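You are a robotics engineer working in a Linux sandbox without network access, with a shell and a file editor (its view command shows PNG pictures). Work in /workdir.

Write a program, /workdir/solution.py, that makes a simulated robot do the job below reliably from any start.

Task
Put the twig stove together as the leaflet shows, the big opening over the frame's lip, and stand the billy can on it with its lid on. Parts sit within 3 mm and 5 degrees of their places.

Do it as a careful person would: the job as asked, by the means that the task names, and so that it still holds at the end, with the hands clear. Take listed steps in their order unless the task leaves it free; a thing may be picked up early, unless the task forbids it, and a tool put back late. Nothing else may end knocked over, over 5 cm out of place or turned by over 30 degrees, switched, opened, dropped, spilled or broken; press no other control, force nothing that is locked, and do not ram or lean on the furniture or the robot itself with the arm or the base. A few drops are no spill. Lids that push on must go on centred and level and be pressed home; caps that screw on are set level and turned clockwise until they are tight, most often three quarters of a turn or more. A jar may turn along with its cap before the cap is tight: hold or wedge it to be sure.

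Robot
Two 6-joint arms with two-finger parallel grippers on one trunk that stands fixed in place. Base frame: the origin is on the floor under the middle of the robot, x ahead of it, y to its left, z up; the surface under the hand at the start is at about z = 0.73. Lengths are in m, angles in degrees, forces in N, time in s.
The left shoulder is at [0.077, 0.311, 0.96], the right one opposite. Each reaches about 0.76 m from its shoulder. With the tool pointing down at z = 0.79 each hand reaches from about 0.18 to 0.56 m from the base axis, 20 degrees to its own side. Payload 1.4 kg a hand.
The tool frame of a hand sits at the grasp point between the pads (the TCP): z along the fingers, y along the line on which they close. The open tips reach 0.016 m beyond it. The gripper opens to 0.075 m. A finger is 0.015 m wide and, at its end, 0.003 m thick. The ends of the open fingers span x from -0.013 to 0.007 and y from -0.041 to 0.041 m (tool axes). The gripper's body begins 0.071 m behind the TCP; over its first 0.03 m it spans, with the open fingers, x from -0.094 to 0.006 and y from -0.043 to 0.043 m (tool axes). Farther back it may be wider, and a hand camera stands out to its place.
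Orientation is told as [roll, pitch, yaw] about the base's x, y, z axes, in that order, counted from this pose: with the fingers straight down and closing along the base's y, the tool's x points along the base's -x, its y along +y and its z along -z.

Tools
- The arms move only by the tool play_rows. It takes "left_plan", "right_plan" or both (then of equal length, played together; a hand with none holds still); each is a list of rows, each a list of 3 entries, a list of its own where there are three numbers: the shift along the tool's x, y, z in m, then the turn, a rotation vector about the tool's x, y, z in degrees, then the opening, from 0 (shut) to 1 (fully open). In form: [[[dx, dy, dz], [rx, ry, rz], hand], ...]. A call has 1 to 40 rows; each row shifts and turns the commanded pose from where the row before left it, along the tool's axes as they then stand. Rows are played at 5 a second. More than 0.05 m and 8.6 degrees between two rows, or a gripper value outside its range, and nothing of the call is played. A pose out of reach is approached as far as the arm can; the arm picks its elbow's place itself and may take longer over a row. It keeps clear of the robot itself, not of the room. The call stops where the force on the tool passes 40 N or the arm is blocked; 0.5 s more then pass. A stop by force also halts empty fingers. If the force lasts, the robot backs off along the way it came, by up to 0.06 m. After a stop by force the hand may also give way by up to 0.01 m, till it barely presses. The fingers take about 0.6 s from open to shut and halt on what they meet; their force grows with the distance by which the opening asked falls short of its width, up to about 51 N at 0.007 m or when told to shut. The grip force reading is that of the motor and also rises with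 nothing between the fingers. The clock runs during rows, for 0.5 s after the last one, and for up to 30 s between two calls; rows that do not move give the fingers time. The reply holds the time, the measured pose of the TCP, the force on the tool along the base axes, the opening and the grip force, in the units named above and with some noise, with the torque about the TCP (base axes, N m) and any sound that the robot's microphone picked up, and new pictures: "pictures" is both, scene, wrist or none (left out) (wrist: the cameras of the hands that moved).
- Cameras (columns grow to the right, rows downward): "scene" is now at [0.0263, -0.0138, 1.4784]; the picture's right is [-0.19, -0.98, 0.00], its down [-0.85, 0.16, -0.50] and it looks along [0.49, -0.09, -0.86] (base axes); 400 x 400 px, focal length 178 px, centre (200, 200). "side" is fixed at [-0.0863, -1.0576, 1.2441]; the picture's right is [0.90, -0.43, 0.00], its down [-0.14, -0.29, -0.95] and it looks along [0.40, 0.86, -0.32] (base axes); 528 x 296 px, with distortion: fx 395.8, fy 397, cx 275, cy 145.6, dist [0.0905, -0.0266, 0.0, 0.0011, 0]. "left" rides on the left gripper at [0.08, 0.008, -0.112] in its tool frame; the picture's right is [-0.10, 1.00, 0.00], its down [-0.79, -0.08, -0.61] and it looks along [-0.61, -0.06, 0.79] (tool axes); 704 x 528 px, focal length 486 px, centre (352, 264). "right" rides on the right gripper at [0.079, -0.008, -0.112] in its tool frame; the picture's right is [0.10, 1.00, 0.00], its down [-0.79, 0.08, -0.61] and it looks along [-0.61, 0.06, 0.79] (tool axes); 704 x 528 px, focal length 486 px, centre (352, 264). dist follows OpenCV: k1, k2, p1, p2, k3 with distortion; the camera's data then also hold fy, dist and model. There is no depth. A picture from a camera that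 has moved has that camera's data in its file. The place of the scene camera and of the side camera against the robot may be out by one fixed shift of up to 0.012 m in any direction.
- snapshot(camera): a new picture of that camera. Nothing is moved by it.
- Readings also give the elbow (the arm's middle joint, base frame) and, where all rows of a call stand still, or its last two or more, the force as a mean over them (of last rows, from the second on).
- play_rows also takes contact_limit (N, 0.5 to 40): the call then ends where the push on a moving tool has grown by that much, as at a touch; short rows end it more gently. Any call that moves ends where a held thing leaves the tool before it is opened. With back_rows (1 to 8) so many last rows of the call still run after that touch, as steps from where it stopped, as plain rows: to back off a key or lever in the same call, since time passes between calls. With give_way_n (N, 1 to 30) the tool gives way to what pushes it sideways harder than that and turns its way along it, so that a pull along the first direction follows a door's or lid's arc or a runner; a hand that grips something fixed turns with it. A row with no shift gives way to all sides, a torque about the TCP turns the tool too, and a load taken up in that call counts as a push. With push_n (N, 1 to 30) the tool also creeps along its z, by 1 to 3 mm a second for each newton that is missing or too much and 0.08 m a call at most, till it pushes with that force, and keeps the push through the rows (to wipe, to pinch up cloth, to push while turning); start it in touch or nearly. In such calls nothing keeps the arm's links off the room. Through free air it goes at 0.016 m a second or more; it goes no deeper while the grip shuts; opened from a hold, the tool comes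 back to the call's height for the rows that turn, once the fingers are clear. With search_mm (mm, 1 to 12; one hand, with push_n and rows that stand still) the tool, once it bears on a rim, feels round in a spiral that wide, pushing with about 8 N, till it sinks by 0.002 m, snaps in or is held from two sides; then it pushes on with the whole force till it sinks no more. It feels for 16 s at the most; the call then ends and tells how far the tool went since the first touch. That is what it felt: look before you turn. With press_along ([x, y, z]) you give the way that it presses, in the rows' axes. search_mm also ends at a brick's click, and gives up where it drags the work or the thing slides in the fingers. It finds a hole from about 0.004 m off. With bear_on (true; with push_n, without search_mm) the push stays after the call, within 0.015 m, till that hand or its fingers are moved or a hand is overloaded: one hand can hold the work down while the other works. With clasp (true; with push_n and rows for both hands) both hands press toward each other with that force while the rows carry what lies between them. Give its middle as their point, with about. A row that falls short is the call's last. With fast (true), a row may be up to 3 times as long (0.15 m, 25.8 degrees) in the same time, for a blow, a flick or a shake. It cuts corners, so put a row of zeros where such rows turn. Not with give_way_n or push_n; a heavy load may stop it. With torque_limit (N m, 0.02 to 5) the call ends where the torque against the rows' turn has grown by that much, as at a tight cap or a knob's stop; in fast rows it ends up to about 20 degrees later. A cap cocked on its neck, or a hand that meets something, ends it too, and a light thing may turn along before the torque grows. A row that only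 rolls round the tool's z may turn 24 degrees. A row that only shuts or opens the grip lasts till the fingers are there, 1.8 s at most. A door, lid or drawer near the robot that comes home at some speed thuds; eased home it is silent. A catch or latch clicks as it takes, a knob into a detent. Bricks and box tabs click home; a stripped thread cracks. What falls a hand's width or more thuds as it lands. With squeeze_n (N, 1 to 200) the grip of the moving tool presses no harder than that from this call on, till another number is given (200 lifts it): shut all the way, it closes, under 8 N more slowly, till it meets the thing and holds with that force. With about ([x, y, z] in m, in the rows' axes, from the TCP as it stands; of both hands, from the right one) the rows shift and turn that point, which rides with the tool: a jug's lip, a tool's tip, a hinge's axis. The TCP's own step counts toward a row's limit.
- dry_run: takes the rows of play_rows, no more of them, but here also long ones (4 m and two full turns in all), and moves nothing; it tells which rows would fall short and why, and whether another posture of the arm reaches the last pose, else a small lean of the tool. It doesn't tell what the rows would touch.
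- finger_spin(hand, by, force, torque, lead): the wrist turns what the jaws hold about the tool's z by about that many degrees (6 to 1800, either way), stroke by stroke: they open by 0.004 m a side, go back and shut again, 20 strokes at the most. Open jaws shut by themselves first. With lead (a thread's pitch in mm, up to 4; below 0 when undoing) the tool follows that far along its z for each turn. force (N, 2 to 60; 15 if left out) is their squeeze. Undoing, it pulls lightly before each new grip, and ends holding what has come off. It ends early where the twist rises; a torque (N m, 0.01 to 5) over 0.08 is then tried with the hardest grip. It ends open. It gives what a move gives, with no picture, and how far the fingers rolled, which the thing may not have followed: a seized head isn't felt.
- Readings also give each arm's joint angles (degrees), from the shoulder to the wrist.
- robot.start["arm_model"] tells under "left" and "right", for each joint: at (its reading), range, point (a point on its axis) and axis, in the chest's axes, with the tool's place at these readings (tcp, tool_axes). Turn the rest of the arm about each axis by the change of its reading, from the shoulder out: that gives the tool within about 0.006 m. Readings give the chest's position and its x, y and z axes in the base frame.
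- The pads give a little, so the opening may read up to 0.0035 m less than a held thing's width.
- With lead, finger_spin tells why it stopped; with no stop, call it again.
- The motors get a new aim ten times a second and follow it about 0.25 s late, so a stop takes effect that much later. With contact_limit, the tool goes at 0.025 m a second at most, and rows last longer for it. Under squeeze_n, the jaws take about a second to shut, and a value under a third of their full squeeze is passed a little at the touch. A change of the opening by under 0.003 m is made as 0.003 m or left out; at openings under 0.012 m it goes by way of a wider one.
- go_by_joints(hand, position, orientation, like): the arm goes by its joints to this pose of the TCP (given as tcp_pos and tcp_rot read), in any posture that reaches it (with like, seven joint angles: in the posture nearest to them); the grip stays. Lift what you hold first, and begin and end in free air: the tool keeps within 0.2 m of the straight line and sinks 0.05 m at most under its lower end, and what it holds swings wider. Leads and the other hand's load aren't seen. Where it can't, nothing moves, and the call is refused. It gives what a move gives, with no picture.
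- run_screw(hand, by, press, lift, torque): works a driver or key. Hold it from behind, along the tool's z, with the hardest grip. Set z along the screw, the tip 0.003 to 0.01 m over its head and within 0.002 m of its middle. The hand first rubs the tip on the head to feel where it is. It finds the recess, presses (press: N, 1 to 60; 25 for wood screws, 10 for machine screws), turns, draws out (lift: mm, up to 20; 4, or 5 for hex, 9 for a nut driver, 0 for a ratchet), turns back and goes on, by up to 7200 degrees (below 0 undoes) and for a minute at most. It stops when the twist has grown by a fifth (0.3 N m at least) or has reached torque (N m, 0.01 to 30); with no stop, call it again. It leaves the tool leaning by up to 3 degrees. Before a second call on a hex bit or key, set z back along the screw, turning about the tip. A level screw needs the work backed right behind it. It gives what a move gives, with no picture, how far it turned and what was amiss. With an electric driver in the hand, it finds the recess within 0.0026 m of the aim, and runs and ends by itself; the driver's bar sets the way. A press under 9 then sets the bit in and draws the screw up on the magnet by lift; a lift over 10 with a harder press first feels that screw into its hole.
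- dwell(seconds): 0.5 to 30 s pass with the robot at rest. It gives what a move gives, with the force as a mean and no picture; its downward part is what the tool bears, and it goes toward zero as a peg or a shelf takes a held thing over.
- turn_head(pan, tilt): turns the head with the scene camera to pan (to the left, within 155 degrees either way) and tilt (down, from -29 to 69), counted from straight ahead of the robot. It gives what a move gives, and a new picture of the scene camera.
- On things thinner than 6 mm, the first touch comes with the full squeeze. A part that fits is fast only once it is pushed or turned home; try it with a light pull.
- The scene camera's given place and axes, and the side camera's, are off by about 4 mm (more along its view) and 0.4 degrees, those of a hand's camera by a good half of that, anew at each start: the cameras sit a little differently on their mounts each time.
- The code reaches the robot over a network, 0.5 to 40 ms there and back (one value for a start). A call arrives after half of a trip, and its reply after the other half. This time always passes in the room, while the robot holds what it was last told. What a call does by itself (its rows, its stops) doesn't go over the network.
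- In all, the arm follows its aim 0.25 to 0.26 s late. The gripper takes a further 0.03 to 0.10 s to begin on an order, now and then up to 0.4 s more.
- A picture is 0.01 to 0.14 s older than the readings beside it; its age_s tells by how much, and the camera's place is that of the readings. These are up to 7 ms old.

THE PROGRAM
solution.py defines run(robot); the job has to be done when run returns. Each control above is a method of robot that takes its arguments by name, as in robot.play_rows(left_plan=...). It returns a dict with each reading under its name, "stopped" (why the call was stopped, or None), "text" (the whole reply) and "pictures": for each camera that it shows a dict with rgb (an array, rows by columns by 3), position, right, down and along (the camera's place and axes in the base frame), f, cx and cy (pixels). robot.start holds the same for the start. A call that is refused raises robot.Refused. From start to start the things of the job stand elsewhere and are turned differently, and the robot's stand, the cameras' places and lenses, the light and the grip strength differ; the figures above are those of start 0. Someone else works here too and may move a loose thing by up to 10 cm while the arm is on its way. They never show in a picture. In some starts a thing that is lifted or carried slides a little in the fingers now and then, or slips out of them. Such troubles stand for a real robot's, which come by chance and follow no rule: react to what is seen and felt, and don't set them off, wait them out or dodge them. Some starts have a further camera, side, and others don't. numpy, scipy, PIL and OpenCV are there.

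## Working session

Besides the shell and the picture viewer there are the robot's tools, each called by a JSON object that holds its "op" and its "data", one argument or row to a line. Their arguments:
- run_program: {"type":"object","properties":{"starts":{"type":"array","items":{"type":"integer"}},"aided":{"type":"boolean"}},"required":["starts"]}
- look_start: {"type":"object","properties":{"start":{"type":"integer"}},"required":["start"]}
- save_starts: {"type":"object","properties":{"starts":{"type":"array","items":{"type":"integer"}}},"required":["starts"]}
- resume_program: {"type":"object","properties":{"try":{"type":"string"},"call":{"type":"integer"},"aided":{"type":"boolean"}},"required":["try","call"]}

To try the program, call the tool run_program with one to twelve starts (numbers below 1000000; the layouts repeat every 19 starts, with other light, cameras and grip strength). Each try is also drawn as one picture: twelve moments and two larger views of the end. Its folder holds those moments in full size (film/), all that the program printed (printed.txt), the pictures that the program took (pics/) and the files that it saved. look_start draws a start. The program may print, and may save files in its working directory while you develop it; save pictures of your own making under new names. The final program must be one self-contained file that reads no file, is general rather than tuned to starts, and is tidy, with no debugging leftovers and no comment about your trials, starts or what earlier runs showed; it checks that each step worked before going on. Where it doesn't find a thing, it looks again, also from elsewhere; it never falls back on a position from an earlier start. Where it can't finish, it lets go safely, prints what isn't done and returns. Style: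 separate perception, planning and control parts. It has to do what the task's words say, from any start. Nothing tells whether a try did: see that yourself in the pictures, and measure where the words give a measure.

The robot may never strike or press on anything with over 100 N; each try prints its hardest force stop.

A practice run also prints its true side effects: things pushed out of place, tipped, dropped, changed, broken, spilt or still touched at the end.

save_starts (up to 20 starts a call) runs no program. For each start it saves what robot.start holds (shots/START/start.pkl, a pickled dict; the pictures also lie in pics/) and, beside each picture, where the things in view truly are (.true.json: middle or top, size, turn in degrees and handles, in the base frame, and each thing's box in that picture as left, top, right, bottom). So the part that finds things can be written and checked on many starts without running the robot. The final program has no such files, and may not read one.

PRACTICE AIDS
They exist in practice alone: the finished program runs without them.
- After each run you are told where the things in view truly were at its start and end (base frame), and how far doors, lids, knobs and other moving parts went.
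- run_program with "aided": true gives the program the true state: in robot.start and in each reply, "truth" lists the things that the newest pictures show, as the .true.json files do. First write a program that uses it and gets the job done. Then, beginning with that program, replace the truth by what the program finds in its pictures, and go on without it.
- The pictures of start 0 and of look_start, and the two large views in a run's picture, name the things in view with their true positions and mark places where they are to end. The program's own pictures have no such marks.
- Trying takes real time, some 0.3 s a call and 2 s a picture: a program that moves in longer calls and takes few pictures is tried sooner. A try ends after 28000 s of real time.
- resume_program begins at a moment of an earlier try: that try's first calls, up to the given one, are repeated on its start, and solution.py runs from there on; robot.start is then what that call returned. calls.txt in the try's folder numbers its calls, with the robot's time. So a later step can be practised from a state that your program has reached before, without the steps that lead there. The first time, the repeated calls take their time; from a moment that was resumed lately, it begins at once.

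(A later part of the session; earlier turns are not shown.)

```bash
cd /workdir; cat src/07_*.py
```

```text
# ======================================================================================================
# Planning: clearance and routes
# ======================================================================================================

ROUTE_MARGIN = 22 * MM
FAR_ENOUGH = 50 * MM
KIT_HEIGHT = 0.11
NEIGHBOUR_GAP = 0.165
MAP_CELL, MAP_CORNER, MAP_SIZE = 2 * MM, np.array([0.1, -0.6]), np.array([400, 600])
PARKED = {side: backward(side, shift(0.27, y, 1.0) @ TOOL_DOWN)[0] for side, y in ((LEFT, 0.42), (RIGHT, -0.42))}


class Patch:
    """The kit's own part of the bench. Beside and behind it stand other people's things and the leaflet."""

    def __init__(self, footprints, bare_to=0.0):
        points, middles = np.vstack(footprints), [(f[:, 1].min() + f[:, 1].max()) / 2 for f in footprints]
        sides, cells = ConvexHull(points).equations, MAP_CORNER + MAP_CELL * np.indices(MAP_SIZE).transpose(1, 2, 0)
        self.rim = 22 * MM - (cells @ sides[:, :2].T + sides[:, 2]).max(-1)
        left, right = max(max(middles) + NEIGHBOUR_GAP, bare_to) / MM, (min(middles) - NEIGHBOUR_GAP) / MM
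        bench, back, wide = BENCH_Z / MM, points[:, 0].max() / MM + 15, (-2000, 2000)
        self.surroundings = room = Shape()
        room.bulk((200, 2000), (left, 2000), (0, bench + 30))
        room.bulk((470, 2000), (left, 2000), (0, bench + 195))
        room.bulk((200, 2000), (right, -2000), (0, bench + 195))
        for height in range(0, 400, 50):
            room.bulk((back + 0.35 * height, 2000), wide, (0, bench + height + 50))
        room.bulk((-2000, 140), wide, (0, 900))                                        # the robot's stand
        room.bulk((-2000, 70), (-90, 90), (0, 2000))                                   # and its neck

    def room(self, solids, points):
        """How far points are, seen from above, from solids and from the patch's rim; below 0 beyond them."""
        def cells(places):
            return np.clip((places[..., :2] - MAP_CORNER) / MAP_CELL + 0.5, 0, MAP_SIZE - 1).astype(np.int32)

        free = np.ones(MAP_SIZE, np.uint8)
        for shape, place in solids:
            cv2.fillConvexPoly(free, cv2.convexHull(cells(apply(place, shape.points))[:, ::-1].copy()), 0)
        outside, inside = (cv2.distanceTransform(part, cv2.DIST_L2, 5) for part in (free, 1 - free))
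        return np.minimum((outside - inside) * MAP_CELL, self.rim)[tuple(np.moveaxis(cells(points), -1, 0))]


def distance_to(solids, points):
    """Distance of points from solids, which are (shape, pose), as far as it matters."""
    result = np.full(points.shape[:-1], 2.2 * FAR_ENOUGH)
    for shape, place in solids:
        local = apply(inverse(place), points.reshape(-1, 3)).reshape(points.shape)
        near = np.maximum(shape.points.min(0) - local, local - shape.points.max(0)).max(-1) < result
        result[near] = np.minimum(result[near], shape.distance(local[near]))
    return result


def solids_of(scene, but=()):
    return [(thing.shape, place) for thing, place in scene.items() if thing not in but]


class Space:
    """The room that one arm has among solids, at one opening of its fingers and with one load.

    The hand is meant to work near the close solids, so its distance from those counts fourfold.
    """

    def __init__(self, patch, arm, solids, opening, close=(), load=(), other_arm=None, floor=BENCH_Z):
        self.patch, self.arm, self.solids, self.opening = patch, arm, solids, opening
        self.close, self.load, self.other_arm, self.floor = close, load, other_arm, floor

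    def clearance(self, joints):
        centres, radii = arm_balls(self.arm.side, joints, self.opening, self.load)
        distance = np.minimum(distance_to(self.solids, centres), self.patch.surroundings.distance(centres))
        distance = np.minimum(distance, centres[..., 2] - self.floor)
        if self.other_arm:
            between = cdist(centres.reshape(-1, 3), self.other_arm[0]) - self.other_arm[1] - 15 * MM
            distance = np.minimum(distance, between.min(1).reshape(distance.shape))
        distance = np.minimum(distance - radii, 4 * (distance_to(self.close, centres) - radii))
        return np.minimum(distance.min(-1), FAR_ENOUGH)


def joint_line(side, a, b, step):
    """Postures from a (left out) to b, the hand moving by about step between them."""
    ends = forward(side, np.array([a, b])).tool[:, :3, 3]
    count = int(np.ceil((np.linalg.norm(ends[1] - ends[0]) + 0.2 * abs(b - a).max()) / step))
    return np.linspace(a, b, max(count, 1) + 1)[1:]


def plan_route(space, goal, random):
    """Corner postures of a short clear way to goal, or None: a lazily checked random roadmap."""
    arm, ends = space.arm, np.array([space.arm.joints, goal])
    tools, end_clearance = forward(arm.side, ends).tool, space.clearance(ends)

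    def clear(joints):
        away = cdist(forward(arm.side, joints).tool[:, :3, 3], tools[:, :3, 3])
        return space.clearance(joints) > np.minimum((end_clearance - 2 * MM + 0.15 * away).min(1), ROUTE_MARGIN)

    if clear(joint_line(arm.side, *ends, 8 * MM)).all():
        return [goal]
    rises = [raised(tool, height) for tool in tools for height in (0.02, 0.05, 0.09, 0.13, 0.18)]
    scattered = tools[np.arange(200) % 2] @ twist(random.normal(size=(200, 6)) * np.repeat([0, 10 * DEG], 3))
    scattered[:, :3, 3] += random.normal(size=(200, 3)) * (0.05, 0.07, 0.05) + (-0.03, 0, 0.07)
    joints, slack = arm.solve(np.vstack([rises, scattered]))
    nodes = np.vstack([joints[slack > 2], PARKED[arm.side]])
    nodes = np.vstack([ends, nodes[clear(nodes)]])
    tips = forward(arm.side, nodes).tool[:, :3, 3]
    cost, checked = cdist(tips, tips) + 0.15 * cdist(nodes, nodes) + 0.02, set()
    for _ in range(1000):
        towards_goal, way = dijkstra(cost, indices=1, return_predecessors=True)[1], [0]
        if towards_goal[0] < 0:
            break
        while way[-1] != 1:
            way.append(towards_goal[way[-1]])
        for a, b in zip(way, way[1:]):
            if (a, b) not in checked and not clear(joint_line(arm.side, nodes[a], nodes[b], 8 * MM)).all():
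                cost[a, b] = cost[b, a] = 0
                break
            checked.add((a, b))
        else:
            return nodes[way[1:]]
    return None


# ======================================================================================================
# Planning: grips, and which arm takes which part to which seat
# ======================================================================================================

Grips = namedtuple('Grips', 'tools tilts widths opening rise')
Step = namedtuple('Step', 'parts base seats fitting')
Fitting = namedtuple('Fitting', 'depth push leeway hang play')
Move = namedtuple('Move', 'merit arm part grip seat')

HOVER = 12 * MM
CAN_SWIVEL = 6                                       # degrees by which the can may turn in the fingers
THINNEST = 0.6 * MM                                  # of what the fingers may hold
AMPLE, PLENTY, GOOD, USABLE = 16, 12, 7, 1.5         # merits: a move's least slack, or clearance in mm


def grips(anchors, width, opening, rise, tilts=(-8, 0, 10, 20, 28, 36, 43, 50, 56)):
    """Tool poses in a thing's axes that pinch it across y at each anchor, from either end, at each tilt."""
    cases = list(itertools.product(anchors, (0, 180), tilts))
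    tools = [anchor @ turn('z', flip) @ turn('y', -tilt) @ TOOL_DOWN @ shift(z=-PAD_MIDDLE)
             for anchor, flip, tilt in cases]
    return Grips(np.array(tools), np.array([abs(tilt) for *_, tilt in cases]),
                 (max(THINNEST, (width - 4) * MM), (width + 4) * MM), opening * MM / FULL_OPENING, rise * MM)


PLATE_GRIPS = grips([shift(x * MM, 0, 87 * MM) for x in (-20, 0, 20)], width=2, opening=24, rise=34)
GRIPS = {
    FEED_PLATE: PLATE_GRIPS,
    VENT_PLATE: PLATE_GRIPS,
    GRATE: grips([shift(z=32 * MM) @ turn('z', 90)], width=6, opening=28, rise=30),
    BAR: grips([shift(z=22 * MM)], width=2, opening=22, rise=26),
    CAN: grips([turn('z', a) @ shift(0, 42.5 * MM, 57 * MM) for a in range(0, 360, 20)], width=5, opening=28, rise=34),
    LID: grips([shift(z=24 * MM) @ turn('z', a) for a in range(0, 180, 20)], width=19, opening=44, rise=30),
    FRAME: grips([turn('z', a) @ shift(52 * MM, 52 * MM, 58 * MM) @ turn('z', b)
                  for a in range(0, 360, 90) for b in (0, 90)], width=13, opening=40, rise=66),
}


def equal_turns(shape, any_turn=False):
    """The turns about its own axis in which a part may take its seat."""
    every = 20 if any_turn or not shape.symmetry else 360 // shape.symmetry
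    return np.array([turn('z', angle) for angle in range(0, 360, every)])


def lift_out(part, scene):
    """How far a part has to rise to be clear of what it stands in or on."""
    heights = np.arange(26, 130, 4) * MM
    points = apply(scene[part], part.shape.skeleton) + heights[:, None, None] * (0, 0, 1)
    below = [(part.parent.shape, scene[part.parent])] if part.parent in scene else []
    return heights[np.argmax(distance_to(below, points).min(1) > HOVER)]


def merits(arm, tools, heights, space=None):
    """The merit of each tool pose with the vertical way over it: reach, and clearance if a space is given."""
    joints, slack = arm.solve(tools[..., None, :, :] + [shift(z=height) - np.eye(4) for height in heights])
    merit = np.minimum(slack.min(-1), AMPLE)
    within = merit > 0
    if space and within.any():
        merit[within] = np.minimum(merit[within], space.clearance(joints[within]).min(-1) / MM)
    return merit


def nearness(sites):
    """By how much a site lowers merits: far out, the hands are less steady and the cameras see less."""
    return np.clip(1 - (sites[..., 0, 3] - 0.5) / 0.16, 0.35, 1)


class MovePlanner:
    """Rates the ways in which the arms can take parts to their seats in a scene, real or imagined."""

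    def __init__(self, world, patch):
        self.world, self.patch = world, patch

    def workspace(self, arm, part, solids, place):
        """The room for a hand that handles a part, close to the solids that stand at a place."""
        close, others = [], []
        for shape, at in solids:
            (close if np.linalg.norm((at - place)[:2, 3]) < 80 * MM else others).append((shape, at))
        return Space(self.patch, arm, others, GRIPS[part.shape].opening, close)

    def picks(self, arm, part, scene):
        """The grips in which an arm can take up a part, or the one in which it holds it, and their merits."""
        if part not in scene and part.parent is arm.tool:
            by_edges = part.shape.sheet and abs(part.local[1, 1]) < 0.7
            return inverse(part.local)[None], np.array([-1 if by_edges else AMPLE])
        if part not in scene:
            return np.zeros((0, 4, 4)), np.zeros(0)
        options = GRIPS[part.shape]
        heights = np.linspace(0, max(options.rise, lift_out(part, scene)), 3)
        space = self.workspace(arm, part, solids_of(scene), scene[part.root])
        merit = merits(arm, scene[part] @ options.tools, heights, space)
        merit = np.minimum(merit, AMPLE - 0.002 * options.tilts ** 2)
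        return options.tools[merit > 0], merit[merit > 0]

    def ease(self, part, scene):
        """The mean merit of the nine best grips on a part, since a seat may suit only some of them."""
        return np.sort(np.concatenate([self.picks(arm, part, scene)[1] for arm in self.world.arms]))[-9:].sum() / 9

    def moves(self, step, scene, any_turn=False):
        """The best way to share out a step's parts among its seats, as a list of moves."""
        table = {}
        for part in step.parts:
            picks = {arm: self.picks(arm, part, scene) for arm in self.world.arms}
            for k in range(len(step.seats)):
                table[part, k] = max((self.move(arm, part, picks[arm], step, k, scene, any_turn) for arm in picks),
                                     key=lambda move: move.merit)
        choices = [[table[pair] for pair in zip(step.parts, order)]
                   for order in itertools.permutations(range(len(step.seats)))]
        return max(choices, key=lambda moves: min(m.merit for m in moves) + 0.1 * sum(m.merit for m in moves))

    def move(self, arm, part, picks, step, k, scene, any_turn=False):
        """The best way for an arm to take a part, in one of these grips, to a step's seat number k."""
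        (tools, picking), base = picks, scene[step.base]
        if not len(tools):
            return Move(-100, arm, part, None, step.seats[k])
        seats = step.seats[k] @ equal_turns(part.shape, any_turn and part.shape is CAN)
        placing = (base @ seats[:, None] @ tools).reshape(-1, 4, 4)
        heights = np.linspace(0, max(step.fitting.depth + HOVER, GRIPS[part.shape].rise), 4)
        reach = np.minimum(merits(arm, placing, heights), np.tile(picking, len(seats)))
        if part.shape is CAN and part in scene:
            within = reach > 0
            for angle in (-CAN_SWIVEL, CAN_SWIVEL):
                swivelled = (base @ seats[:, None] @ turn('z', angle) @ tools).reshape(-1, 4, 4)[within]
                reach[within] = np.clip(merits(arm, swivelled, heights) + 4, reach[within] / 3, reach[within])
        best = np.argsort(-reach)[:40]
        beside = [(part.shape, base @ seat) for seat in step.seats[:k] + step.seats[k + 1:]]
        space = self.workspace(arm, part, solids_of(scene, [part]) + beside, base)
        merit = np.minimum(reach[best], merits(arm, placing[best], heights, space))
        turned, grip = divmod(best[merit.argmax()], len(tools))
        return Move(merit.max(), arm, part, tools[grip], seats[turned])

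    def needs_both_hands(self, part, step, scene):
        """Whether a sheet can be seated, but in none of the grips in which it can be taken from its holder."""
        scene, tools = {**scene, part: part.holder.pose @ part.home}, GRIPS[part.shape].tools

        def best(picks):
            return max(self.move(arm, part, picks(arm), step, k, scene).merit
                       for arm in self.world.arms for k in range(len(step.seats)))

        return best(lambda arm: self.picks(arm, part, scene)) <= 0 < best(lambda _: (tools, np.full(len(tools), AMPLE)))

    def rehearse(self, steps, scene, enough=0.0):
        """The least merit of all moves of these steps; the count ends once it is under enough."""
        scene, least, share = dict(scene), AMPLE, nearness(scene[steps[0].base])
        for step in steps:
            for move in self.moves(step, scene, any_turn=True):
                scene[move.part], least = scene[step.base] @ move.seat, min(least, share * move.merit)
            if least < enough:
                break
        return least

    def reach(self, step, scene, bases):
        """By reach alone, a step's merit for each of many places of its base."""
        table = np.full((len(step.parts), len(step.seats), len(bases)), -1.0)
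        scene = {thing: scene[thing] for thing in scene if thing.root in [part.root for part in step.parts]}
< truncated lines 276-283 >
...ls.product(enumerate(step.seats), equal_turns(step.parts[0].shape)):
                near = np.linalg.norm((bases @ seat)[:, :2, 3] - SHOULDER[arm.side][:2], axis=1) < 0.68
                placing = merits(arm, bases[near, None] @ (seat @ turned @ tools), [step.fitting.depth + HOVER])
                for row, share, (_, picking) in zip(table[:, k], shares, picks):
                    row[near] = np.maximum(row[near], np.minimum(placing[:, share], picking).max(1, initial=-1))
        return np.max([table[range(len(order)), order].min(0)
                       for order in itertools.permutations(range(len(step.seats)))], 0)


# ======================================================================================================
# Planning: shifting things on the bench, so that the arms reach them
# ======================================================================================================

Stroke = namedtuple('Stroke', 'merit arm thing handle grip goal')

BENCH_MARGIN, SHORTEST_STROKE = 7 * MM, 11 * MM
HOLDER_LEEWAY, HOLDER_TURN = 36 * MM, 18
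WAY_COST, STROKE_COST = 20, 1.5                      # in merit: of each metre of sliding, and of each stroke


def spots(places):
    """Coordinates of places on the bench in which distances tell how far a thing's rim has to slide."""
    return np.concatenate([places[..., :2, 3], 0.07 * places[..., :2, 0]], -1)


def keeps_clear(room, way):
    """Whether there is room enough after so long a way; near its start (the first) it may be as tight as there."""
    return room > np.minimum(BENCH_MARGIN, room[0] - 3 * MM + 0.3 * way)


class BenchPlanner(MovePlanner):
    """Finds better places for things on the bench, and the strokes that take them there."""

    def imagined(self, thing, place, scene):
        """The scene with a thing, and all that it carries, at another place."""
        change = place @ inverse(scene[thing])
        return {**scene, **{member: change @ scene[member] for member in self.world.family(thing)}}

    def room_for(self, thing, places, scene):
        """Clearance of a thing at these places from the other things and from the patch's rim."""
        group = self.world.family(thing)
        points = np.vstack([apply(at, shape.skeleton) for shape, at in self.world.members(group)] + [np.zeros(3)])
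        points = points[np.unique(np.round(points[:, :2] / (5 * MM)), axis=0, return_index=True)[1]]
        return self.patch.room(solids_of(scene, group), apply(places, points)).min(-1)

    def places_around(self, thing, centre, reach, spacing, turns, scene, margin=BENCH_MARGIN):
        """Free places for a thing on a grid around centre."""
        offsets = np.arange(-(reach // spacing), reach // spacing + 1) * spacing
        x, y, yaw = (axis.ravel() for axis in np.meshgrid(offsets, offsets, turns))
        x, y, yaw = np.array([x + centre[0, 3], y + centre[1, 3], yaw + yaw_of(centre)])[:, np.hypot(x, y) <= reach]
        places = twist(np.column_stack([x, y, 0 * x + BENCH_Z, 0 * x, 0 * x, yaw * DEG]))
        return places[self.room_for(thing, places, scene) > margin]

    def stroke(self, thing, goal, scene):
        """The best way for a free hand to slide a thing straight to goal, or None."""
        group = self.world.family(thing)
        path = np.vstack([[scene[thing]], line(scene[thing], goal, 10)])
        way = np.linalg.norm(spots(path) - spots(path[0]), axis=1)
        if not keeps_clear(self.room_for(thing, path, scene) + 2 * MM, way).all():
            return None
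        handles = [member for member in group if member.shape in GRIPS
                   and (member is thing or thing.shape is REST or member.shape in (FEED_PLATE, VENT_PLATE))]
        found = []
        for arm, handle in itertools.product(self.world.arms, handles):
            tools, merit = self.picks(arm, handle, scene)
            if self.world.held(arm) or not len(tools):
                continue
            options, grip = GRIPS[handle.shape], inverse(scene[thing]) @ scene[handle] @ tools
            on_the_way = Space(self.patch, arm, solids_of(scene, group), options.opening)
            merit = np.minimum(merit, merits(arm, path[:, None] @ grip, [0], on_the_way).min(0))
            merit = np.minimum(merit, merits(arm, goal @ grip, [0, options.rise / 2, options.rise], on_the_way))
            found.append(Stroke(merit.max() - 3 * (handle is not thing), arm, thing, handle, tools[merit.argmax()], goal))
        return max((stroke for stroke in found if stroke.merit > USABLE), key=lambda s: s.merit, default=None)

    def better_place(self, thing, worth, scene, turns=(0,)):
        """The stroke that does most for the worth of a scene by shifting a thing, or None. Holders stay near home."""
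        if thing.shape in GRIPS:
            price, places = WAY_COST, self.places_around(thing, scene[thing], 0.2, 40 * MM, turns, scene)
        else:
            price, places = 3 * WAY_COST, self.places_around(thing, thing.home, HOLDER_LEEWAY, HOLDER_LEEWAY / 3.01,
                                                             np.linspace(-HOLDER_TURN, HOLDER_TURN, 5), scene)
        ways = np.linalg.norm(spots(places) - spots(scene[thing]), axis=1)
        costs = np.where(ways > SHORTEST_STROKE, STROKE_COST + price * ways, np.inf)
        now = worth(scene)
        best, chosen = now if now > USABLE else -np.inf, None
        for k in np.argsort(costs)[:300]:
            if PLENTY - costs[k] <= best:
                break
            value = min(worth(self.imagined(thing, places[k], scene)), PLENTY)
            stroke = self.stroke(thing, places[k], scene) if value > max(best + costs[k], USABLE) else None
            if stroke:
                best, chosen = value - costs[k], stroke
        return chosen

    def free_place(self, arm, part, grip, scene):
        """The merit of putting a part down in this grip, and the free place on the bench for it, near its home."""
        places = self.places_around(part, part.home, 0.5, 20 * MM, np.arange(-180, 180, 30), scene)
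        options = GRIPS[part.shape]
        space = Space(self.patch, arm, solids_of(scene, [part]), options.opening)
        merit = merits(arm, places @ grip, [0, options.rise], space)
        if not (merit > 0).any():
            return -1, None
        costs = 2 * WAY_COST * np.linalg.norm(spots(places) - spots(part.home), axis=1)
        best = np.argmax(np.where(merit > 0, merit - costs, -np.inf))
        return merit[best], places[best]


class SitePlanner:
    """Finds the frame a site at which the arms reach the seats of some steps, and a way to slide it there."""

    def __init__(self, planner, frame, steps, scene):
        self.planner, self.frame, self.steps = planner, frame, steps
        margin = min(BENCH_MARGIN, planner.room_for(frame, scene[frame][None], {})[0] - 3 * MM)
        sites = planner.places_around(frame, scene[frame], 0.3, 14 * MM, np.arange(-180, 180, 12), {}, margin)
        self.places = np.vstack([[scene[frame]], sites])
        tree = KDTree(spots(self.places))
        self.links = tree.sparse_distance_matrix(tree, 21 * MM, output_type='coo_matrix').tocsr()
        self.apart = np.linalg.norm(tree.data - tree.data[0], axis=1)
        self.reach = np.full(len(self.places), float(AMPLE))
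        for step in steps:
            if step.base is frame and step.parts[0].shape is not CAN:
                usable = self.reach > USABLE
                self.reach[usable] = np.minimum(self.reach[usable], planner.reach(step, scene, self.places[usable]))
        self.reach *= nearness(self.places)

    def _ways(self, scene):
        """For each site the cost of the way there, and the site before it on that way."""
        free = keeps_clear(self.planner.room_for(self.frame, self.places, scene), self.apart)
        lengths, before = dijkstra(self.links.multiply(np.where(free, 1, 1000)), indices=0, limit=1,
                                   return_predecessors=True)
        return np.where(self.reach > USABLE, WAY_COST * lengths, np.inf), before

    def _strokes(self, site, before, scene):
        """The strokes, three at most, that take the frame along the way to a site; none if there are no such."""
        way, strokes = [], []
        while site > 0:
            way, site = way + [site], before[site]
        while way and len(strokes) < 3:
            tries = ((k, self.planner.stroke(self.frame, self.places[way[k]], scene)) for k in range(0, len(way), 2))
            left, stroke = next((pair for pair in tries if pair[1]), (0, None))
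            if not stroke:
                return []
            way, strokes = way[:left], strokes + [stroke]
            scene = self.planner.imagined(self.frame, stroke.goal, scene)
        return [] if way else strokes

    def promise(self, scene):
        """By reach alone, the merit of the best site that the things of a scene leave open, less part of its cost."""
        return (self.reach - self._ways(scene)[0] / 3).max()

    def best(self, scene):
        """The merit of the best site in a scene, and the first stroke towards it."""
        costs, before = self._ways(scene)
        score, merit, first = -100, -100, None
        for k in np.argsort(costs - self.reach)[:80]:
            if self.reach[k] - costs[k] < score + 0.5:
                break
            needed = max(USABLE, score + costs[k])
            exact = self.planner.rehearse(self.steps, self.planner.imagined(self.frame, self.places[k], scene), needed)
            strokes = self._strokes(k, before, scene) if exact > needed else []
            if strokes and exact - STROKE_COST * (len(strokes) - 1) > needed:
                score, merit, first = exact - costs[k] - STROKE_COST * (len(strokes) - 1), exact, strokes[0]
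        return merit, first

    def plan(self, scene, movable):
        """The same, but if no good site is open, the first stroke may take another thing out of the way."""
        merit, first = self.best(scene)
        for thing in movable:
            stroke = self.planner.better_place(thing, self.promise, scene) if merit < GOOD else None
            if stroke:
                cleared = self.best(self.planner.imagined(thing, stroke.goal, scene))[0]
                if cleared > max(merit + STROKE_COST, USABLE):
                    merit, first = cleared, stroke
        return merit, first


# ======================================================================================================
# Planning: where a hand camera should look from
# ======================================================================================================

View = namedtuple('View', 'worth arm joints')


def live_space(world, patch, arm, opening=None, other_postures=()):
    """The room that an arm has now. While a thing is lost, that is only what lies above the kit."""
    other = world.other(arm)
    floor = BENCH_Z + KIT_HEIGHT * any(thing.lost for thing in world.things)
    centres, radii = arm_balls(other.side, np.array([other.joints, *other_postures]), other.opening, world.load(other))
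    return Space(patch, arm, solids_of(world.scene()), arm.opening if opening is None else opening, load=world.load(arm),
                 other_arm=(centres.reshape(-1, 3), np.tile(radii, len(centres))), floor=floor)


class ViewPlanner:
    """Draws camera poses that an arm can take around a point, and rates what they would show."""

    def __init__(self, world, space, random):
        self.world, self.space, self.arm, self.random = world, space, space.arm, random

    def _poses(self, middle, distances, elevations, avoid):
        count = 5000
        azimuth, roll = self.random.uniform(-np.pi, np.pi, (2, count))
        angles = np.column_stack([azimuth, np.pi / 2 + self.random.uniform(*elevations, count) * DEG, roll])
        cameras = np.tile(np.eye(4), (count, 1, 1))
        cameras[:, :3, :3] = Rotation.from_euler('ZYZ', angles).as_matrix()
        cameras[:, :3, 3] = middle - cameras[:, :3, 2] * self.random.uniform(*distances, (count, 1))
        cameras = cameras @ turn('x', -9)
        joints, slack = self.arm.solve(cameras @ inverse(self.arm.camera.local))
        keep = slack > 8
        for place in avoid:
            keep &= np.linalg.norm(cameras[:, :3, 3] - place, axis=1) > 0.08
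        cameras, joints = cameras[keep][:400], joints[keep][:400]
        keep = self.space.clearance(joints) > 30 * MM if len(joints) else []
        return list(zip(cameras[keep], joints[keep]))[:50]

    def _ranked(self, poses, worth):
        views = [View(worth(camera) - 0.02 * abs(joints - self.arm.joints).max(), self.arm, joints)
                 for camera, joints in poses]
        return sorted(views, key=lambda view: -view.worth)

    def whole(self, thing, avoid):
        """Views, best first, that show all of a thing; on the bench, however it is turned.

        A lip or a handle shows best from steeply above.
        """
        group, halo = self.world.family(thing), Shape()
        points = np.vstack([apply(at, shape.skeleton) for shape, at in self.world.members(group)])
        radius, height = np.hypot(*points[:, :2].T).max(), points[:, 2].max()
        halo.circle((0, 0, 0), radius / MM)
        halo.circle((0, 0, height / MM), 0.7 * radius / MM)
        middle = apply(thing.pose, np.array([0, 0, height / 3]))

        def worth(camera):
            if thing.on_bench and not thing.fallen:
                share = len(self.world.shown(self.arm, camera, group, [(halo, np.eye(4))]).points) / len(halo.points)
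            else:
                share = 3 * len(self.world.shown(self.arm, camera, group).points) / len(thing.shape.points)
            edge_on = thing.shape.edge_on((inverse(thing.pose) @ camera)[:3, 3])
            distance = np.linalg.norm(camera[:3, 3] - middle)
            return share - edge_on - distance + bool(thing.shape.mark) * (camera[2, 3] - middle[2]) / distance

        near = self._poses(middle, (0.17 + radius, 0.27 + radius), (32, 75), avoid)
        return self._ranked(near or self._poses(middle, (0.2 + radius, 0.42 + radius), (15, 75), avoid), worth)

    def fitting(self, part, base):
        """Views, best first, that tell where a part is against its base."""
        lever = np.diag([1, 1, 0.3, 0.05 ** 2, 0.05 ** 2, 0.05 ** 2 * bool(part.shape.symmetry)])

        def doubt(camera, thing):
            slopes = self.world.shown(self.arm, camera, [thing]).slopes
            usable = len(slopes) > 2 * FEWEST_POINTS and not thing.shape.edge_on((inverse(thing.pose) @ camera)[:3, 3])
            information = edge_information(slopes, np.full(len(slopes), 0.15 * usable))[0]
            return np.linalg.inv(information + np.linalg.inv(spread(4, 4)))

        def worth(camera):
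            return -np.sqrt(np.trace((doubt(camera, part) + doubt(camera, base)) @ lever)) / MM

        middle = part.pose[:3, 3] * (1, 1, 0) + (0, 0, (3 * part.pose[2, 3] + base.pose[2, 3]) / 4)
        return self._ranked(self._poses(middle, (0.22, 0.36), (15, 60), ()), worth)
```

```bash
cd /workdir; cat src/09_*.py
```

```text
# ======================================================================================================
# The job: the kit, and keeping track of it
# ======================================================================================================

# How deep a part slides in, how far the arm may lag in seating it, how near the middle it has to be set,
# how high it is let go (it settles by itself; a hand would push it aside), and its play once it is there.
BETWEEN_POSTS = Fitting(88 * MM, 8 * MM, 1.2 * MM, 1.7 * MM, spread((2, 2, 0.6), (0.7, 0.7, 2)))
IN_SLOTS = Fitting(88 * MM, 16 * MM, 4 * MM, 1.7 * MM, spread((1, 0.4, 0.8), (0.4, 0.6, 0.4)))
IN_NOTCHES = Fitting(14 * MM, 5 * MM, 1.7 * MM, 1.7 * MM, spread((2, 0.6, 0.7), (8, 0.6, 0.6)))
ON_BARS = Fitting(1.5 * MM, 2 * MM, 1.2 * MM, 2.1 * MM, spread((8, 8, 0.6), (1, 1, 10)))
IN_RIM = Fitting(7 * MM, 3 * MM, 2.5 * MM, 1.7 * MM, spread((1, 1, 0.8), (1.2, 1.2, 10)))
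IN_RACK = Fitting(16 * MM, 8 * MM, 4 * MM, 1.7 * MM, spread((3, 0.6, 0.8), (2, 1, 1)))
IN_REST = IN_RACK._replace(depth=8 * MM)


class Kit:
    """The things of the job and the leaflet's steps."""

    def __init__(self):
        self.frame = frame = Thing('frame', FRAME, Blob(IRON, 0.012, 0.062))
        self.lid = lid = Thing('lid', LID, Blob(GREEN, 0.008, 0.045))
        self.can = can = Thing('billy can', CAN, Blob(GREEN, 0.012, 0.042))
        self.rack = rack = Thing('plate holder', RACK, Blob(TAN, 0.04, 0.08))
        self.rest = rest = Thing('bar rest', REST, Blob(TAN, 0.016, 0.04))
        self.grate = grate = Thing('grate', GRATE, Blob(RUST, 0.017, 0.05))
        sheet = Blob(TAN, 0.002, 0.05)
        feed = Thing('feed plate', FEED_PLATE, sheet, rack, RACK_SLOTS[0])
        vents = [Thing('vent plate', VENT_PLATE, sheet, rack, slot) for slot in RACK_SLOTS[1:]]
        self.bars = bars = [Thing('pot bar', BAR, Blob(IRON, 0.002, 0.03), rest, slot) for slot in REST_SLOTS]
        self.things = [frame, lid, can, rack, rest, grate, feed, *vents, *bars]
        self.steps = [
            Step([grate], frame, [GRATE_SEAT], BETWEEN_POSTS),
            Step(vents, frame, VENT_SEATS, IN_SLOTS),
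            Step([feed], frame, [FEED_SEAT], IN_SLOTS),
            Step(bars, frame, BAR_SEATS, IN_NOTCHES),
            Step([can], frame, [CAN_SEAT], ON_BARS),
            Step([lid], can, [LID_SEAT], IN_RIM),
        ]

    def rank(self, part):
        return next(k for k, step in enumerate(self.steps) if part in step.parts)

    def step_of(self, part):
        return self.steps[self.rank(part)]

    def stacked(self):
        """Those of the bars, the can and the lid that lie on their bases, from the lowest up."""
        return [part for part in (*self.bars, self.can, self.lid) if part.parent is self.step_of(part).base]


class Scout:
    """Finds the things and looks at them."""

    def __init__(self, robot, world, pilot, random):
        self.robot, self.world, self.pilot, self.random = robot, world, pilot, random
        self.missed = []                                 # things that may not be where they were

    def sighting(self, arm):
        return Sighting(self.world, arm, self.pilot.drives[arm].picture())

    def _would_show(self, arm, focus):
        shown = [len(self.world.shown(arm, arm.camera.pose, [thing]).points) for thing in focus
                 if not thing.shape.edge_on((inverse(thing.pose) @ arm.camera.pose)[:3, 3])]
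        return max(shown, default=0) > 3 * FEWEST_POINTS

    def expect(self, arms, focus):
        """Looks with these hands, and fails if one of the things in focus is not about where it should be."""
        evidence = Counter()
        for arm in [arm for arm in arms if self._would_show(arm, focus)] or arms:
            evidence.update(self.sighting(arm).check(focus))
        gone = [thing for thing in evidence if evidence[thing] < 0]
        self.missed = [thing for thing in dict.fromkeys(self.missed + gone) if evidence[thing] <= 0]
        for thing in focus:
            if thing in gone or thing.root in gone:
                raise Failure(f'the {thing.name} is not where it was')

    def watch(self, helper, part, base, way_down=()):
        """Takes the free hand to where it sees a part and its base well, clear of the other arm's way."""
        planner = ViewPlanner(self.world, self.pilot.space(helper, 1.0, way_down), self.random)
        for view in planner.fitting(part, base)[:4]:
            if self.pilot.try_route(helper, view.joints, 1.0):
                return

    def view_whole(self, thing, eyes):
        """A sighting by the free hand that can best see a thing, from somewhere other than eyes."""
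        views = [view for arm in self.world.arms if not self.world.held(arm)
                 for view in ViewPlanner(self.world, self.pilot.space(arm, 1.0), self.random).whole(thing, eyes)[:3]]
        for view in sorted(views, key=lambda view: -view.worth):
            if self.pilot.try_route(view.arm, view.joints, 1.0):
                eyes.append(view.arm.camera.pose[:3, 3])
                return self.sighting(view.arm)
        raise Failure(f'no hand can look at the {thing.name}')

    def _overview(self):
        for arm in self.world.arms:
            self.pilot.park(arm)
        return self.robot.turn_head(pan=0, tilt=58)['pictures']['scene']

    def _guess(self, thing, picture, taken):
        tints = [member.blob.tint for member in self.world.family(thing)]
        self.world.lose(thing, on_bench(*likely_place(picture, thing.blob, tints, taken), 0))

    def _read_mark(self, sighting, thing):
        """Whether a picture shows a thing's lip or handle where it is expected. If elsewhere, it is taken as seen."""
        angle = sighting.mark_turn(thing)
        if angle is not None and abs(angle) > 3:
            self.world.put(thing, thing.parent, thing.local @ turn('z', angle), spread((2, 2, 0.5), (0.15, 0.15, 2)))
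            sighting.follow(self.world.family(thing))
        return angle is not None and abs(angle) < 6

    def check_turn(self, thing, eyes):
        """Looks at a thing from new sides till one bears out which way it is turned; tells if one does."""
        for _ in range(6):
            sighting = self.view_whole(thing, eyes)
            if sighting.follow(self.world.family(thing)) < 0:
                break
            if self._read_mark(sighting, thing):
                return True
        return False

    def _confirm(self, thing):
        """Whether the hand cameras find a lost thing near its guessed place, and which way it is turned.

        Unless it shows plainly and cannot be mistaken, two views have to agree.
        """
        eyes, places = [], []
        while thing.lost and len(places) < 4 and len(eyes) < len(places) + 2:
            sighting = self.view_whole(thing, eyes)
            share = sighting.search(thing)
            if share and thing.shape.mark:
                self._read_mark(sighting, thing)
                thing.lost = not self.check_turn(thing, eyes)
                break
            if share:
                agreed = any(gap(nearest_turn(thing, place), thing.pose) < 22 * MM for place in places)
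                places.append(thing.pose)
                if agreed or share > SEEN_PLAINLY and not thing.shape.look_alikes:
                    thing.lost = False
                    sighting.check(self.world.family(thing))
        return not thing.lost

    def find(self, thing, picture=None):
        """Finds a thing on the bench: the head camera tells where to look, the hand cameras make sure."""
        failed = []
        for _ in range(6):
            picture = picture or self._overview()
            others = [(other.pose[:2, 3], 1.5 * other.blob.radius) for other in self.world.things
                      if other.on_bench and not other.lost and other not in self.missed]
            self._guess(thing, picture, others + failed)
            place = thing.pose[:2, 3]
            if self._confirm(thing):
                thing.home = thing.pose if thing.home is None else thing.home
                return
            failed, picture = failed + [(place, 50 * MM)] if len(failed) < 3 else [], None
        raise Failure(f'the {thing.name} is nowhere to be seen')

    def is_at(self, thing, parent, local):
        """Whether good views show a thing about there, alone or with what it carries.

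        From one side a lying sheet may look like a standing one, so for a sheet two views have to agree.
        """
        eyes, shown = [], []
        if parent is not thing.parent or local is not thing.local:
            self.world.put(thing, parent, local, spread(1, 1))
        thing.lost = False
        self.world.loosen(thing, thing.slip)
        while len(shown) < 1 + thing.shape.sheet:
            evidence = self.view_whole(thing, eyes).check([thing]).get(thing, 0)
            shown += [thing.local] * bool(evidence > 2)
            if evidence < -2 or len(eyes) > len(shown) + 2:
                return False
        if thing.shape is CAN and not thing.in_hand:
            self.check_turn(thing, eyes)
        return thing.in_hand or gap(shown[0], shown[-1]) < 4 * MM

    def measure(self, part, base, seat, play):
        """Estimates afresh how a part lies in its seat, from two clear views that agree. Tells the evidence for it."""
        seat, eyes, agreed, total = inverse(base.pose) @ nearest_turn(part, base.pose @ seat), [], 0, 0
        while agreed < 2 and len(eyes) < 4:
            if not agreed:
                self.world.put(part, base, seat, play)
            evidence = self.view_whole(part, eyes).check([base, part]).get(part, 0)
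            agreed, total = (agreed + (evidence > CLEAR_EVIDENCE)) * (evidence >= 0), total + evidence
        return total

    def _free_slots(self, part):
        slots = REST_SLOTS if part.shape is BAR else RACK_SLOTS
        return [(part.holder, slot) for slot in slots
                if all(gap(nearest_turn(other, part.holder.pose @ slot), other.pose) > 15 * MM
                       for other in self.world.family(part.holder)[1:])]

    def find_fallen(self, part, places):
        """Finds a plate or a bar at one of places or fallen near where it was last, from more and more views."""
        spot, eyes, search = part.pose[:2, 3], [], FallenSheet(self.world, part, self.random)
        area, places = Thing(part.name, FALL_AREA, None), places + self._free_slots(part)
        area.local = on_bench(*spot, 0)
        for views, needed in ((4, 55), (2, 45), (2, 22)):
            for _ in range(views):
                sighting = self.view_whole(area, eyes)
                sighting.check([])
                search.add(sighting)
            merit, parent, local = search.likeliest(spot, places)
            places.append((parent, local))
            if merit > needed:
                self.world.put(part, parent, local, spread(2, 2))
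                part.lost = False
                return
        raise Failure(f'the {part.name} is nowhere to be seen')

    def relocate(self, thing, places):
        """Looks for a missed thing at these places, which are (parent, pose), and then on the bench."""
        last_seen = thing.pose
        for parent, local in places:
            if self.is_at(thing, parent, local):
                break
        else:
            if thing.in_hand:
                raise Failure(f'the {thing.name} does not show in the hand')
            self.world.lose(thing, last_seen)
            if thing.shape.sheet:
                self.find_fallen(thing, places)
            else:
                self.find(thing)
        self.missed = [other for other in self.missed if other is not thing]

    def survey(self):
        """Finds the whole kit and marks off its patch of the bench."""
        if self.pilot.patch is None:
            for arm in self.world.arms:
                self.pilot.drives[arm].travel([PARKED[arm.side]])
        picture, taken = self._overview(), []
        loose = [thing for thing in self.world.things if thing.on_bench]
        for thing in loose:
            self._guess(thing, picture, taken)
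            taken.append((thing.pose[:2, 3], 1.5 * thing.blob.radius))
        circle = np.column_stack([np.cos(np.arange(16) * np.pi / 8), np.sin(np.arange(16) * np.pi / 8)])
        self.pilot.patch = Patch([place + 0.8 * radius * circle for place, radius in taken])
        for thing in loose:
            self.find(thing, picture)
        outlines = []
        for thing, (place, _) in zip(loose, taken):
            back = place - thing.pose[:2, 3]
            moved_left = 45 * MM < np.linalg.norm(back) < 130 * MM and back[1] < 0 < place[1]
            outline = np.vstack([apply(member.pose, member.shape.skeleton) for member in self.world.family(thing)])
            outlines.append(outline + (0, back[1] * moved_left, 0))
        self.pilot.patch = Patch([outline[:, :2] for outline in outlines], free_to_the_left(picture, np.vstack(outlines)))


# ======================================================================================================
# The job: handling the parts
# ======================================================================================================

SQUARE = 1.8 * DEG
LIGHT_PUSH = 5.5 * MM                                    # lag of the arm at the mouth of a seat
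HANDLE_PLAY = 5 * MM
PUT_DOWN = spread((4, 4, 0.5), (0.15, 0.15, 4))


def splayed(seat, degrees):
    """A plate's seat, tipped so that the foot stands out."""
    outward = np.append(seat[:2, 3], 0) / np.linalg.norm(seat[:2, 3])
    tipping = Rotation.from_rotvec(degrees * DEG * np.cross(outward, (0, 0, 1))).as_matrix()
    return pose(tipping @ seat[:3, :3], seat[:3, 3] + degrees * 2 * MM * outward)


class Fitter:
    """Takes up parts and seats them, looking before and after each move."""

    def __init__(self, world, pilot, scout):
        self.world, self.pilot, self.scout, self.drives = world, pilot, scout, pilot.drives

    def approach(self, arm, part, start, opening):
        """Takes the tool to a pose (the part's axes) just short of a part, correcting it by what its camera sees."""
        self.pilot.hover(arm, raised(part.pose @ start, -30 * MM), 30 * MM, opening)
        for _ in range(4):
            self.scout.expect([arm], [part])
            off = miss(arm.tool.pose, part.pose @ start)
            self.drives[arm].settle(part.pose @ start, arm.tool, 1.5 * MM)
            if off < 4 * MM:
                break

    def grasp(self, arm, part, grip):
        """Shuts the fingers on a part from above."""
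        drive, options = self.drives[arm], GRIPS[part.shape]
        self.approach(arm, part, inverse(part.pose) @ raised(part.pose @ grip, options.rise), options.opening)
        if not (drive.arrive(part.pose @ grip) and drive.shut(options.widths)):
            self.let_go(arm, part)
            self.scout.missed.append(part)
            raise Failure(f'the fingers did not get round the {part.name}')

    def let_go(self, arm, part):
        """Eases off, opens the fingers and lifts them clear."""
< truncated lines 295-406 >
...ut.missed.append(part)
        by_edges = abs(rescue.held[1, 1]) < 0.7
        there = drive.arrive(part.pose @ backed_off(rescue.grip, 5 * MM * by_edges))
        if there and by_edges:
            drive.sink(part.pose @ rescue.grip, arm.tool, -5 * MM, 4 * MM, 7 * MM)
        if not (there and drive.shut(options.widths)):
            drive.back_out(options.opening)
            raise Failure(f'the fingers did not get round the {part.name}')
        self.world.put(part, arm.tool, inverse(rescue.held), spread(2, 2))
        drive.rise(RESCUE_LIFT)

    def hand_over(self, arm, part, handover):
        """Offers a held sheet in mid air, and has the other hand look at it and take it."""
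        taker, options = self.world.other(arm), GRIPS[part.shape]
        self.pilot.travel(arm, handover.posture, 0.0)
        self.scout.relocate(part, [(part.parent, part.local)])
        start, drive = backed_off(part.pose @ handover.grip, 40 * MM), self.drives[taker]
        joints, slack = taker.solve(start)
        if slack < 0 or not self.pilot.try_route(taker, joints, 0.4):
            raise Failure(f'the {taker.side} hand cannot get to the {part.name}')
        drive.settle(start, taker.tool, 1.5 * MM)
        if not (drive.arrive(part.pose @ handover.grip) and drive.shut(options.widths)):
            drive.back_out(0.4)
            raise Failure(f'the {taker.side} hand did not get hold of the {part.name}')
        self.world.pinch(taker, part, handover.grip)
        self.scout.missed.append(part)
        self.drives[arm].back_out(self.drives[arm].width / FULL_OPENING + 0.3)


# ======================================================================================================
# The job: the leaflet's steps in order
# ======================================================================================================

PLACE_TOLERANCE, TURN_TOLERANCE = 3 * MM, 4.5 * DEG
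NUDGED = spread(1, 0.5)
PATIENCE = 48                                            # rounds that seat nothing more


def attempt(action, *arguments):
    try:
        action(*arguments)
    except Failure as failure:
        print(f'Setback: {failure}.')


class Builder:
    """Decides what the job needs next, and has it done."""

    def __init__(self, robot):
        self.kit, random = Kit(), np.random.default_rng(0)
        arms = [Arm(side, reading(robot.start, side), robot.start['pictures'][side]) for side in (LEFT, RIGHT)]
        self.world = World(arms, self.kit.things)
        self.pilot = Pilot(robot, self.world, random)
        self.scout = Scout(robot, self.world, self.pilot, random)
        self.fitter = Fitter(self.world, self.pilot, self.scout)
        self.seats, self.rejections = {}, Counter()
        self.planner, self.inspected = None, False

    def open_steps(self):
        """What is left of each step."""
        steps = [step._replace(parts=[part for part in step.parts if part not in self.seats],
                               seats=[seat for seat in step.seats
                                      if not any(seat is self.seats.get(part) for part in step.parts)])
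                 for step in self.kit.steps]
        return [step for step in steps if step.parts]

    def seat_of(self, part):
        """The seat that a part sits in, if any.

        To allow for the cameras' errors it asks for more than the task does, until a part has failed three times.
        """
        step, lenient = self.kit.step_of(part), self.rejections[part] >= 3
        wanted = step.fitting.leeway + (1.1 if part in self.seats else 0.6) * MM
        for seat in step.seats * (part.parent is step.base):
            error = seat_error(part, step.base, seat)
            offset, angle = np.linalg.norm(error.reshape(2, 3), axis=1)
            snug = offset < wanted and abs(error[5]) < 2 * SQUARE
            if offset < PLACE_TOLERANCE and angle < TURN_TOLERANCE and (snug or lenient):
                return seat
        return None

    def judge(self, part):
        """Notes whether a part is seated, and tells so."""
        self.seats[part] = self.seat_of(part)
        if self.seats[part] is None:
            del self.seats[part]
            self.rejections[part] += 1
        return part in self.seats

    def examine(self, part):
        """Judges a part that has been set on its base; before it fails, it is looked at from other sides."""
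        eyes = []
        while len(eyes) < 2 and self.seat_of(part) is None:
            self.world.loosen(part, NUDGED)
            self.scout.view_whole(part, eyes).check([part.parent, part])
        return self.judge(part)

    def check_bars(self):
        """Whether the bars, which easily tip in their notches, still sit well. The can may hide them."""
        kit = self.kit
        for bar in [bar for bar in kit.bars if bar in self.seats]:
            if self.scout.measure(bar, kit.frame, self.seats[bar], IN_NOTCHES.play) < 0 and kit.can not in kit.stacked():
                self.scout.missed.append(bar)
            self.judge(bar)
        return all(bar in self.seats and bar not in self.scout.missed for bar in kit.bars)

    def recover(self):
        """Finds again what has slipped out of a hand or has been missed."""
        for drive in self.pilot.drives.values():
            part = drive.dropped
            if part:
                step = self.kit.step_of(part)
                places = [(step.base, seat) for seat in step.seats] + [(part.holder, part.home)] * bool(part.holder)
                places = [(parent, local) for parent, local in places
                          if np.linalg.norm((parent.pose @ local - part.pose)[:2, 3]) < 25 * MM]
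                self.world.lose(part, part.pose)
                self.scout.missed.append(part)
                self.fitter.let_go(drive.arm, part)
                self.scout.relocate(part, places)
                self.judge(part)
        while self.scout.missed:
            thing = min(self.scout.missed, key=lambda thing: thing.root is not thing)
            self.scout.relocate(thing, [] if thing.lost else [(thing.parent, thing.local)])
            if thing in self.seats:
                self.judge(thing)

    def needed_stroke(self, steps):
        """The shift of a thing on the bench that the arms need to reach what is left, if they need one.

        While the frame is without plates it is easily moved, so then its site has to suit all steps well.
        """
        planner, kit, scene = self.planner, self.kit, self.world.scene()
        early = len(self.world.family(kit.frame)) <= 2 and not any(part.in_hand for part in steps[0].parts)
        if planner.rehearse(steps if early else steps[:1], scene) >= (GOOD if early else USABLE):
            return None

        def ease(imagined):
            return min((planner.ease(plate, imagined) for plate in self.world.family(kit.rack)[1:]), default=AMPLE)

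        stroke = planner.better_place(kit.rack, ease, scene) if ease(scene) < GOOD else None
        if stroke:
            return stroke
        movable = [thing for thing in (kit.rest, kit.lid, kit.can, kit.grate) if thing.on_bench]
        for ahead in (steps, steps[:1]):
            now = planner.rehearse(ahead, scene)
            if now >= GOOD:
                return None
            merit, stroke = SitePlanner(planner, kit.frame, ahead, scene).plan(scene, movable)
            if max(merit, now) > USABLE:
                return stroke if merit > now + STROKE_COST else None
        return None

    def pass_on(self, arm, steps):
        """Gives a held sheet to the other hand, if possible in a grip that suits one of these steps."""
        part = self.world.held(arm)
        handover = RescuePlanner(self.planner, self.pilot.random).handover(arm, part, steps, self.world.scene())
        if handover is None:
            raise Failure(f'the {part.name} cannot be passed to the other hand')
        self.fitter.hand_over(arm, part, handover)

    def put_back(self, arm, instead=()):
        """Returns what a hand holds to its holder, or to the bench.

        If its grip does not allow that, the other hand takes it; for one of the steps in instead, if it can.
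        """
        part, scene = self.world.held(arm), self.world.scene()
        if part.holder:
            step = Step([part], part.holder, [part.home], IN_RACK if part.holder is self.kit.rack else IN_REST)
            move = self.planner.moves(step, scene)[0]
            if move.merit > 0:
                return self.fitter.place(arm, part, step, move.seat)
            return self.pass_on(arm, [*instead, step])
        merit, place = self.planner.free_place(arm, part, inverse(part.local), scene)
        if merit < 0:
            raise Failure(f'there is no room to put the {part.name} down')
        return self.fitter.set_down(arm, part, place)

    def take_off(self, part):
        """Takes a part off what it is on, in a grip that need not suit its seat."""
        scene, picks = self.world.scene(), []
        for arm in self.world.arms:
            tools, merit = self.planner.picks(arm, part, scene)
            for k in np.argsort(-merit)[:3]:
                putting = AMPLE if part.holder else self.planner.free_place(arm, part, tools[k], scene)[0]
                picks.append((min(merit[k], putting), arm, tools[k]))
        merit, arm, grip = max(picks, key=lambda pick: pick[0], default=(-1, None, None))
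        if merit < 0:
            raise Failure(f'no arm can take the {part.name} off')
        self.seats.pop(part, None)
        self.fitter.pick(arm, part, grip)

    def fetch(self, move):
        """Takes up a part. Before the can goes on the bars, and once it is off them, they are checked."""
        can = self.kit.can
        from_bars = move.part is can and can in self.kit.stacked()
        if move.part is not can or from_bars or self.check_bars():
            self.fitter.pick(move.arm, move.part, move.grip)
        if from_bars:
            self.check_bars()

    def work_on(self, steps):
        """Does the next thing that the first of the open steps needs."""
        step, scene = steps[0], self.world.scene()
        for arm in self.world.arms:
            if self.world.held(arm) not in [None, *step.parts]:
                return self.put_back(arm)
        for part in reversed(self.kit.stacked()):
            if self.kit.rank(part) > self.kit.rank(step.parts[0]):
                return self.take_off(part)
        for arm in self.world.arms:
            part = self.world.held(arm)
            if part and part.shape.sheet and self.planner.moves(step._replace(parts=[part]), scene)[0].merit < 0:
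                return (self.pass_on if self.planner.needs_both_hands(part, step, scene) else self.put_back)(arm, [step])
        for part in step.parts:
            if part.fallen and not any(other.in_hand for other in step.parts):
                rescue = RescuePlanner(self.planner, self.pilot.random).rescue(part, scene)
                if rescue.merit > 0:
                    return self.fitter.take_up(part, rescue)
        step = step._replace(parts=[part for part in step.parts if not part.fallen])
        if not step.parts:
            self.scout.missed += steps[0].parts
            raise Failure('no hand can take up what has fallen')
        stroke = self.needed_stroke([step, *steps[1:]])
        if stroke:
            return self.fitter.slide(stroke)
        move = max(self.planner.moves(step, scene), key=lambda move: (
            move.part not in scene, move.merit > 0, move.part.parent is step.base, (step.base.pose @ move.seat)[:2, 3].sum()))
        if move.merit < GOOD and move.part.on_bench:
            stroke = self.planner.better_place(move.part, lambda imagined: self.planner.moves(step, imagined)[0].merit,
                                               scene, np.arange(-150, 151, 30) if move.part.shape.symmetry else [0])
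            if stroke:
                return self.fitter.slide(stroke)
        if move.merit < 0 and move.part.in_hand:
            return self.put_back(next(arm for arm in self.world.arms if self.world.held(arm)))
        if move.merit < 0 and move.part.holder and self.planner.needs_both_hands(move.part, step, scene):
            return self.take_off(move.part)
        if move.merit < 0:
            self.scout.missed += [step.base.root, move.part.root]
            raise Failure(f'no arm can take the {move.part.name} to its place')
        if not move.part.in_hand:
            return self.fetch(move)
        self.inspected = False
        self.fitter.place(move.arm, move.part, step, move.seat)
        if not self.examine(move.part):
            raise Failure(f'the {move.part.name} is not seated')

    def inspect(self):
        """Looks over the bars and what stands on them, with the hands off."""
        kit, parts = self.kit, [part for part in (self.kit.can, self.kit.lid) if part in self.seats]
        for arm in self.world.arms:
            self.scout.watch(arm, kit.can, kit.frame)
        for part in parts:
            self.world.loosen(part, NUDGED)
        for _ in range(2):
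            self.scout.expect(self.world.arms, [kit.frame, *parts])
        if kit.lid not in parts:
            self.scout.check_turn(kit.can, [])
        for part in parts:
            self.examine(part)
        self.check_bars()
        self.inspected = True

    def advance(self):
        """Does the next thing that the job needs."""
        if self.planner is None:
            self.scout.survey()
            self.planner = BenchPlanner(self.world, self.pilot.patch)
        self.recover()
        if self.kit.can in self.seats and not self.inspected and not any(thing.in_hand for thing in self.kit.things):
            self.inspect()
        elif self.open_steps():
            self.work_on(self.open_steps())

    def build(self):
        """Works till the stove has passed its inspection, or till many rounds have seated nothing more."""
        most_seated, idle_rounds = 0, 0
        while (self.open_steps() or not self.inspected) and idle_rounds < PATIENCE:
            attempt(self.advance)
            idle_rounds = 0 if len(self.seats) > most_seated else idle_rounds + 1
            most_seated = max(most_seated, len(self.seats))

    def leave(self):
        """Empties the hands, takes them clear and tells what is not done."""
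        for way, arm in itertools.product([self.put_back] * 3 + [self.fitter.release], self.world.arms):
            if self.world.held(arm):
                attempt(way, arm)
        for arm in self.world.arms:
            attempt(self.pilot.park, arm)
        missing = [part.name for step in self.open_steps() for part in step.parts]
        if missing:
            print('Not done; not in place:', ', '.join(missing) + '.')
        else:
            print('The stove is built.' if self.inspected else 'The stove is built, but its last check is not done.')


def run(robot):
    builder = Builder(robot)
    builder.build()
    builder.leave()
```

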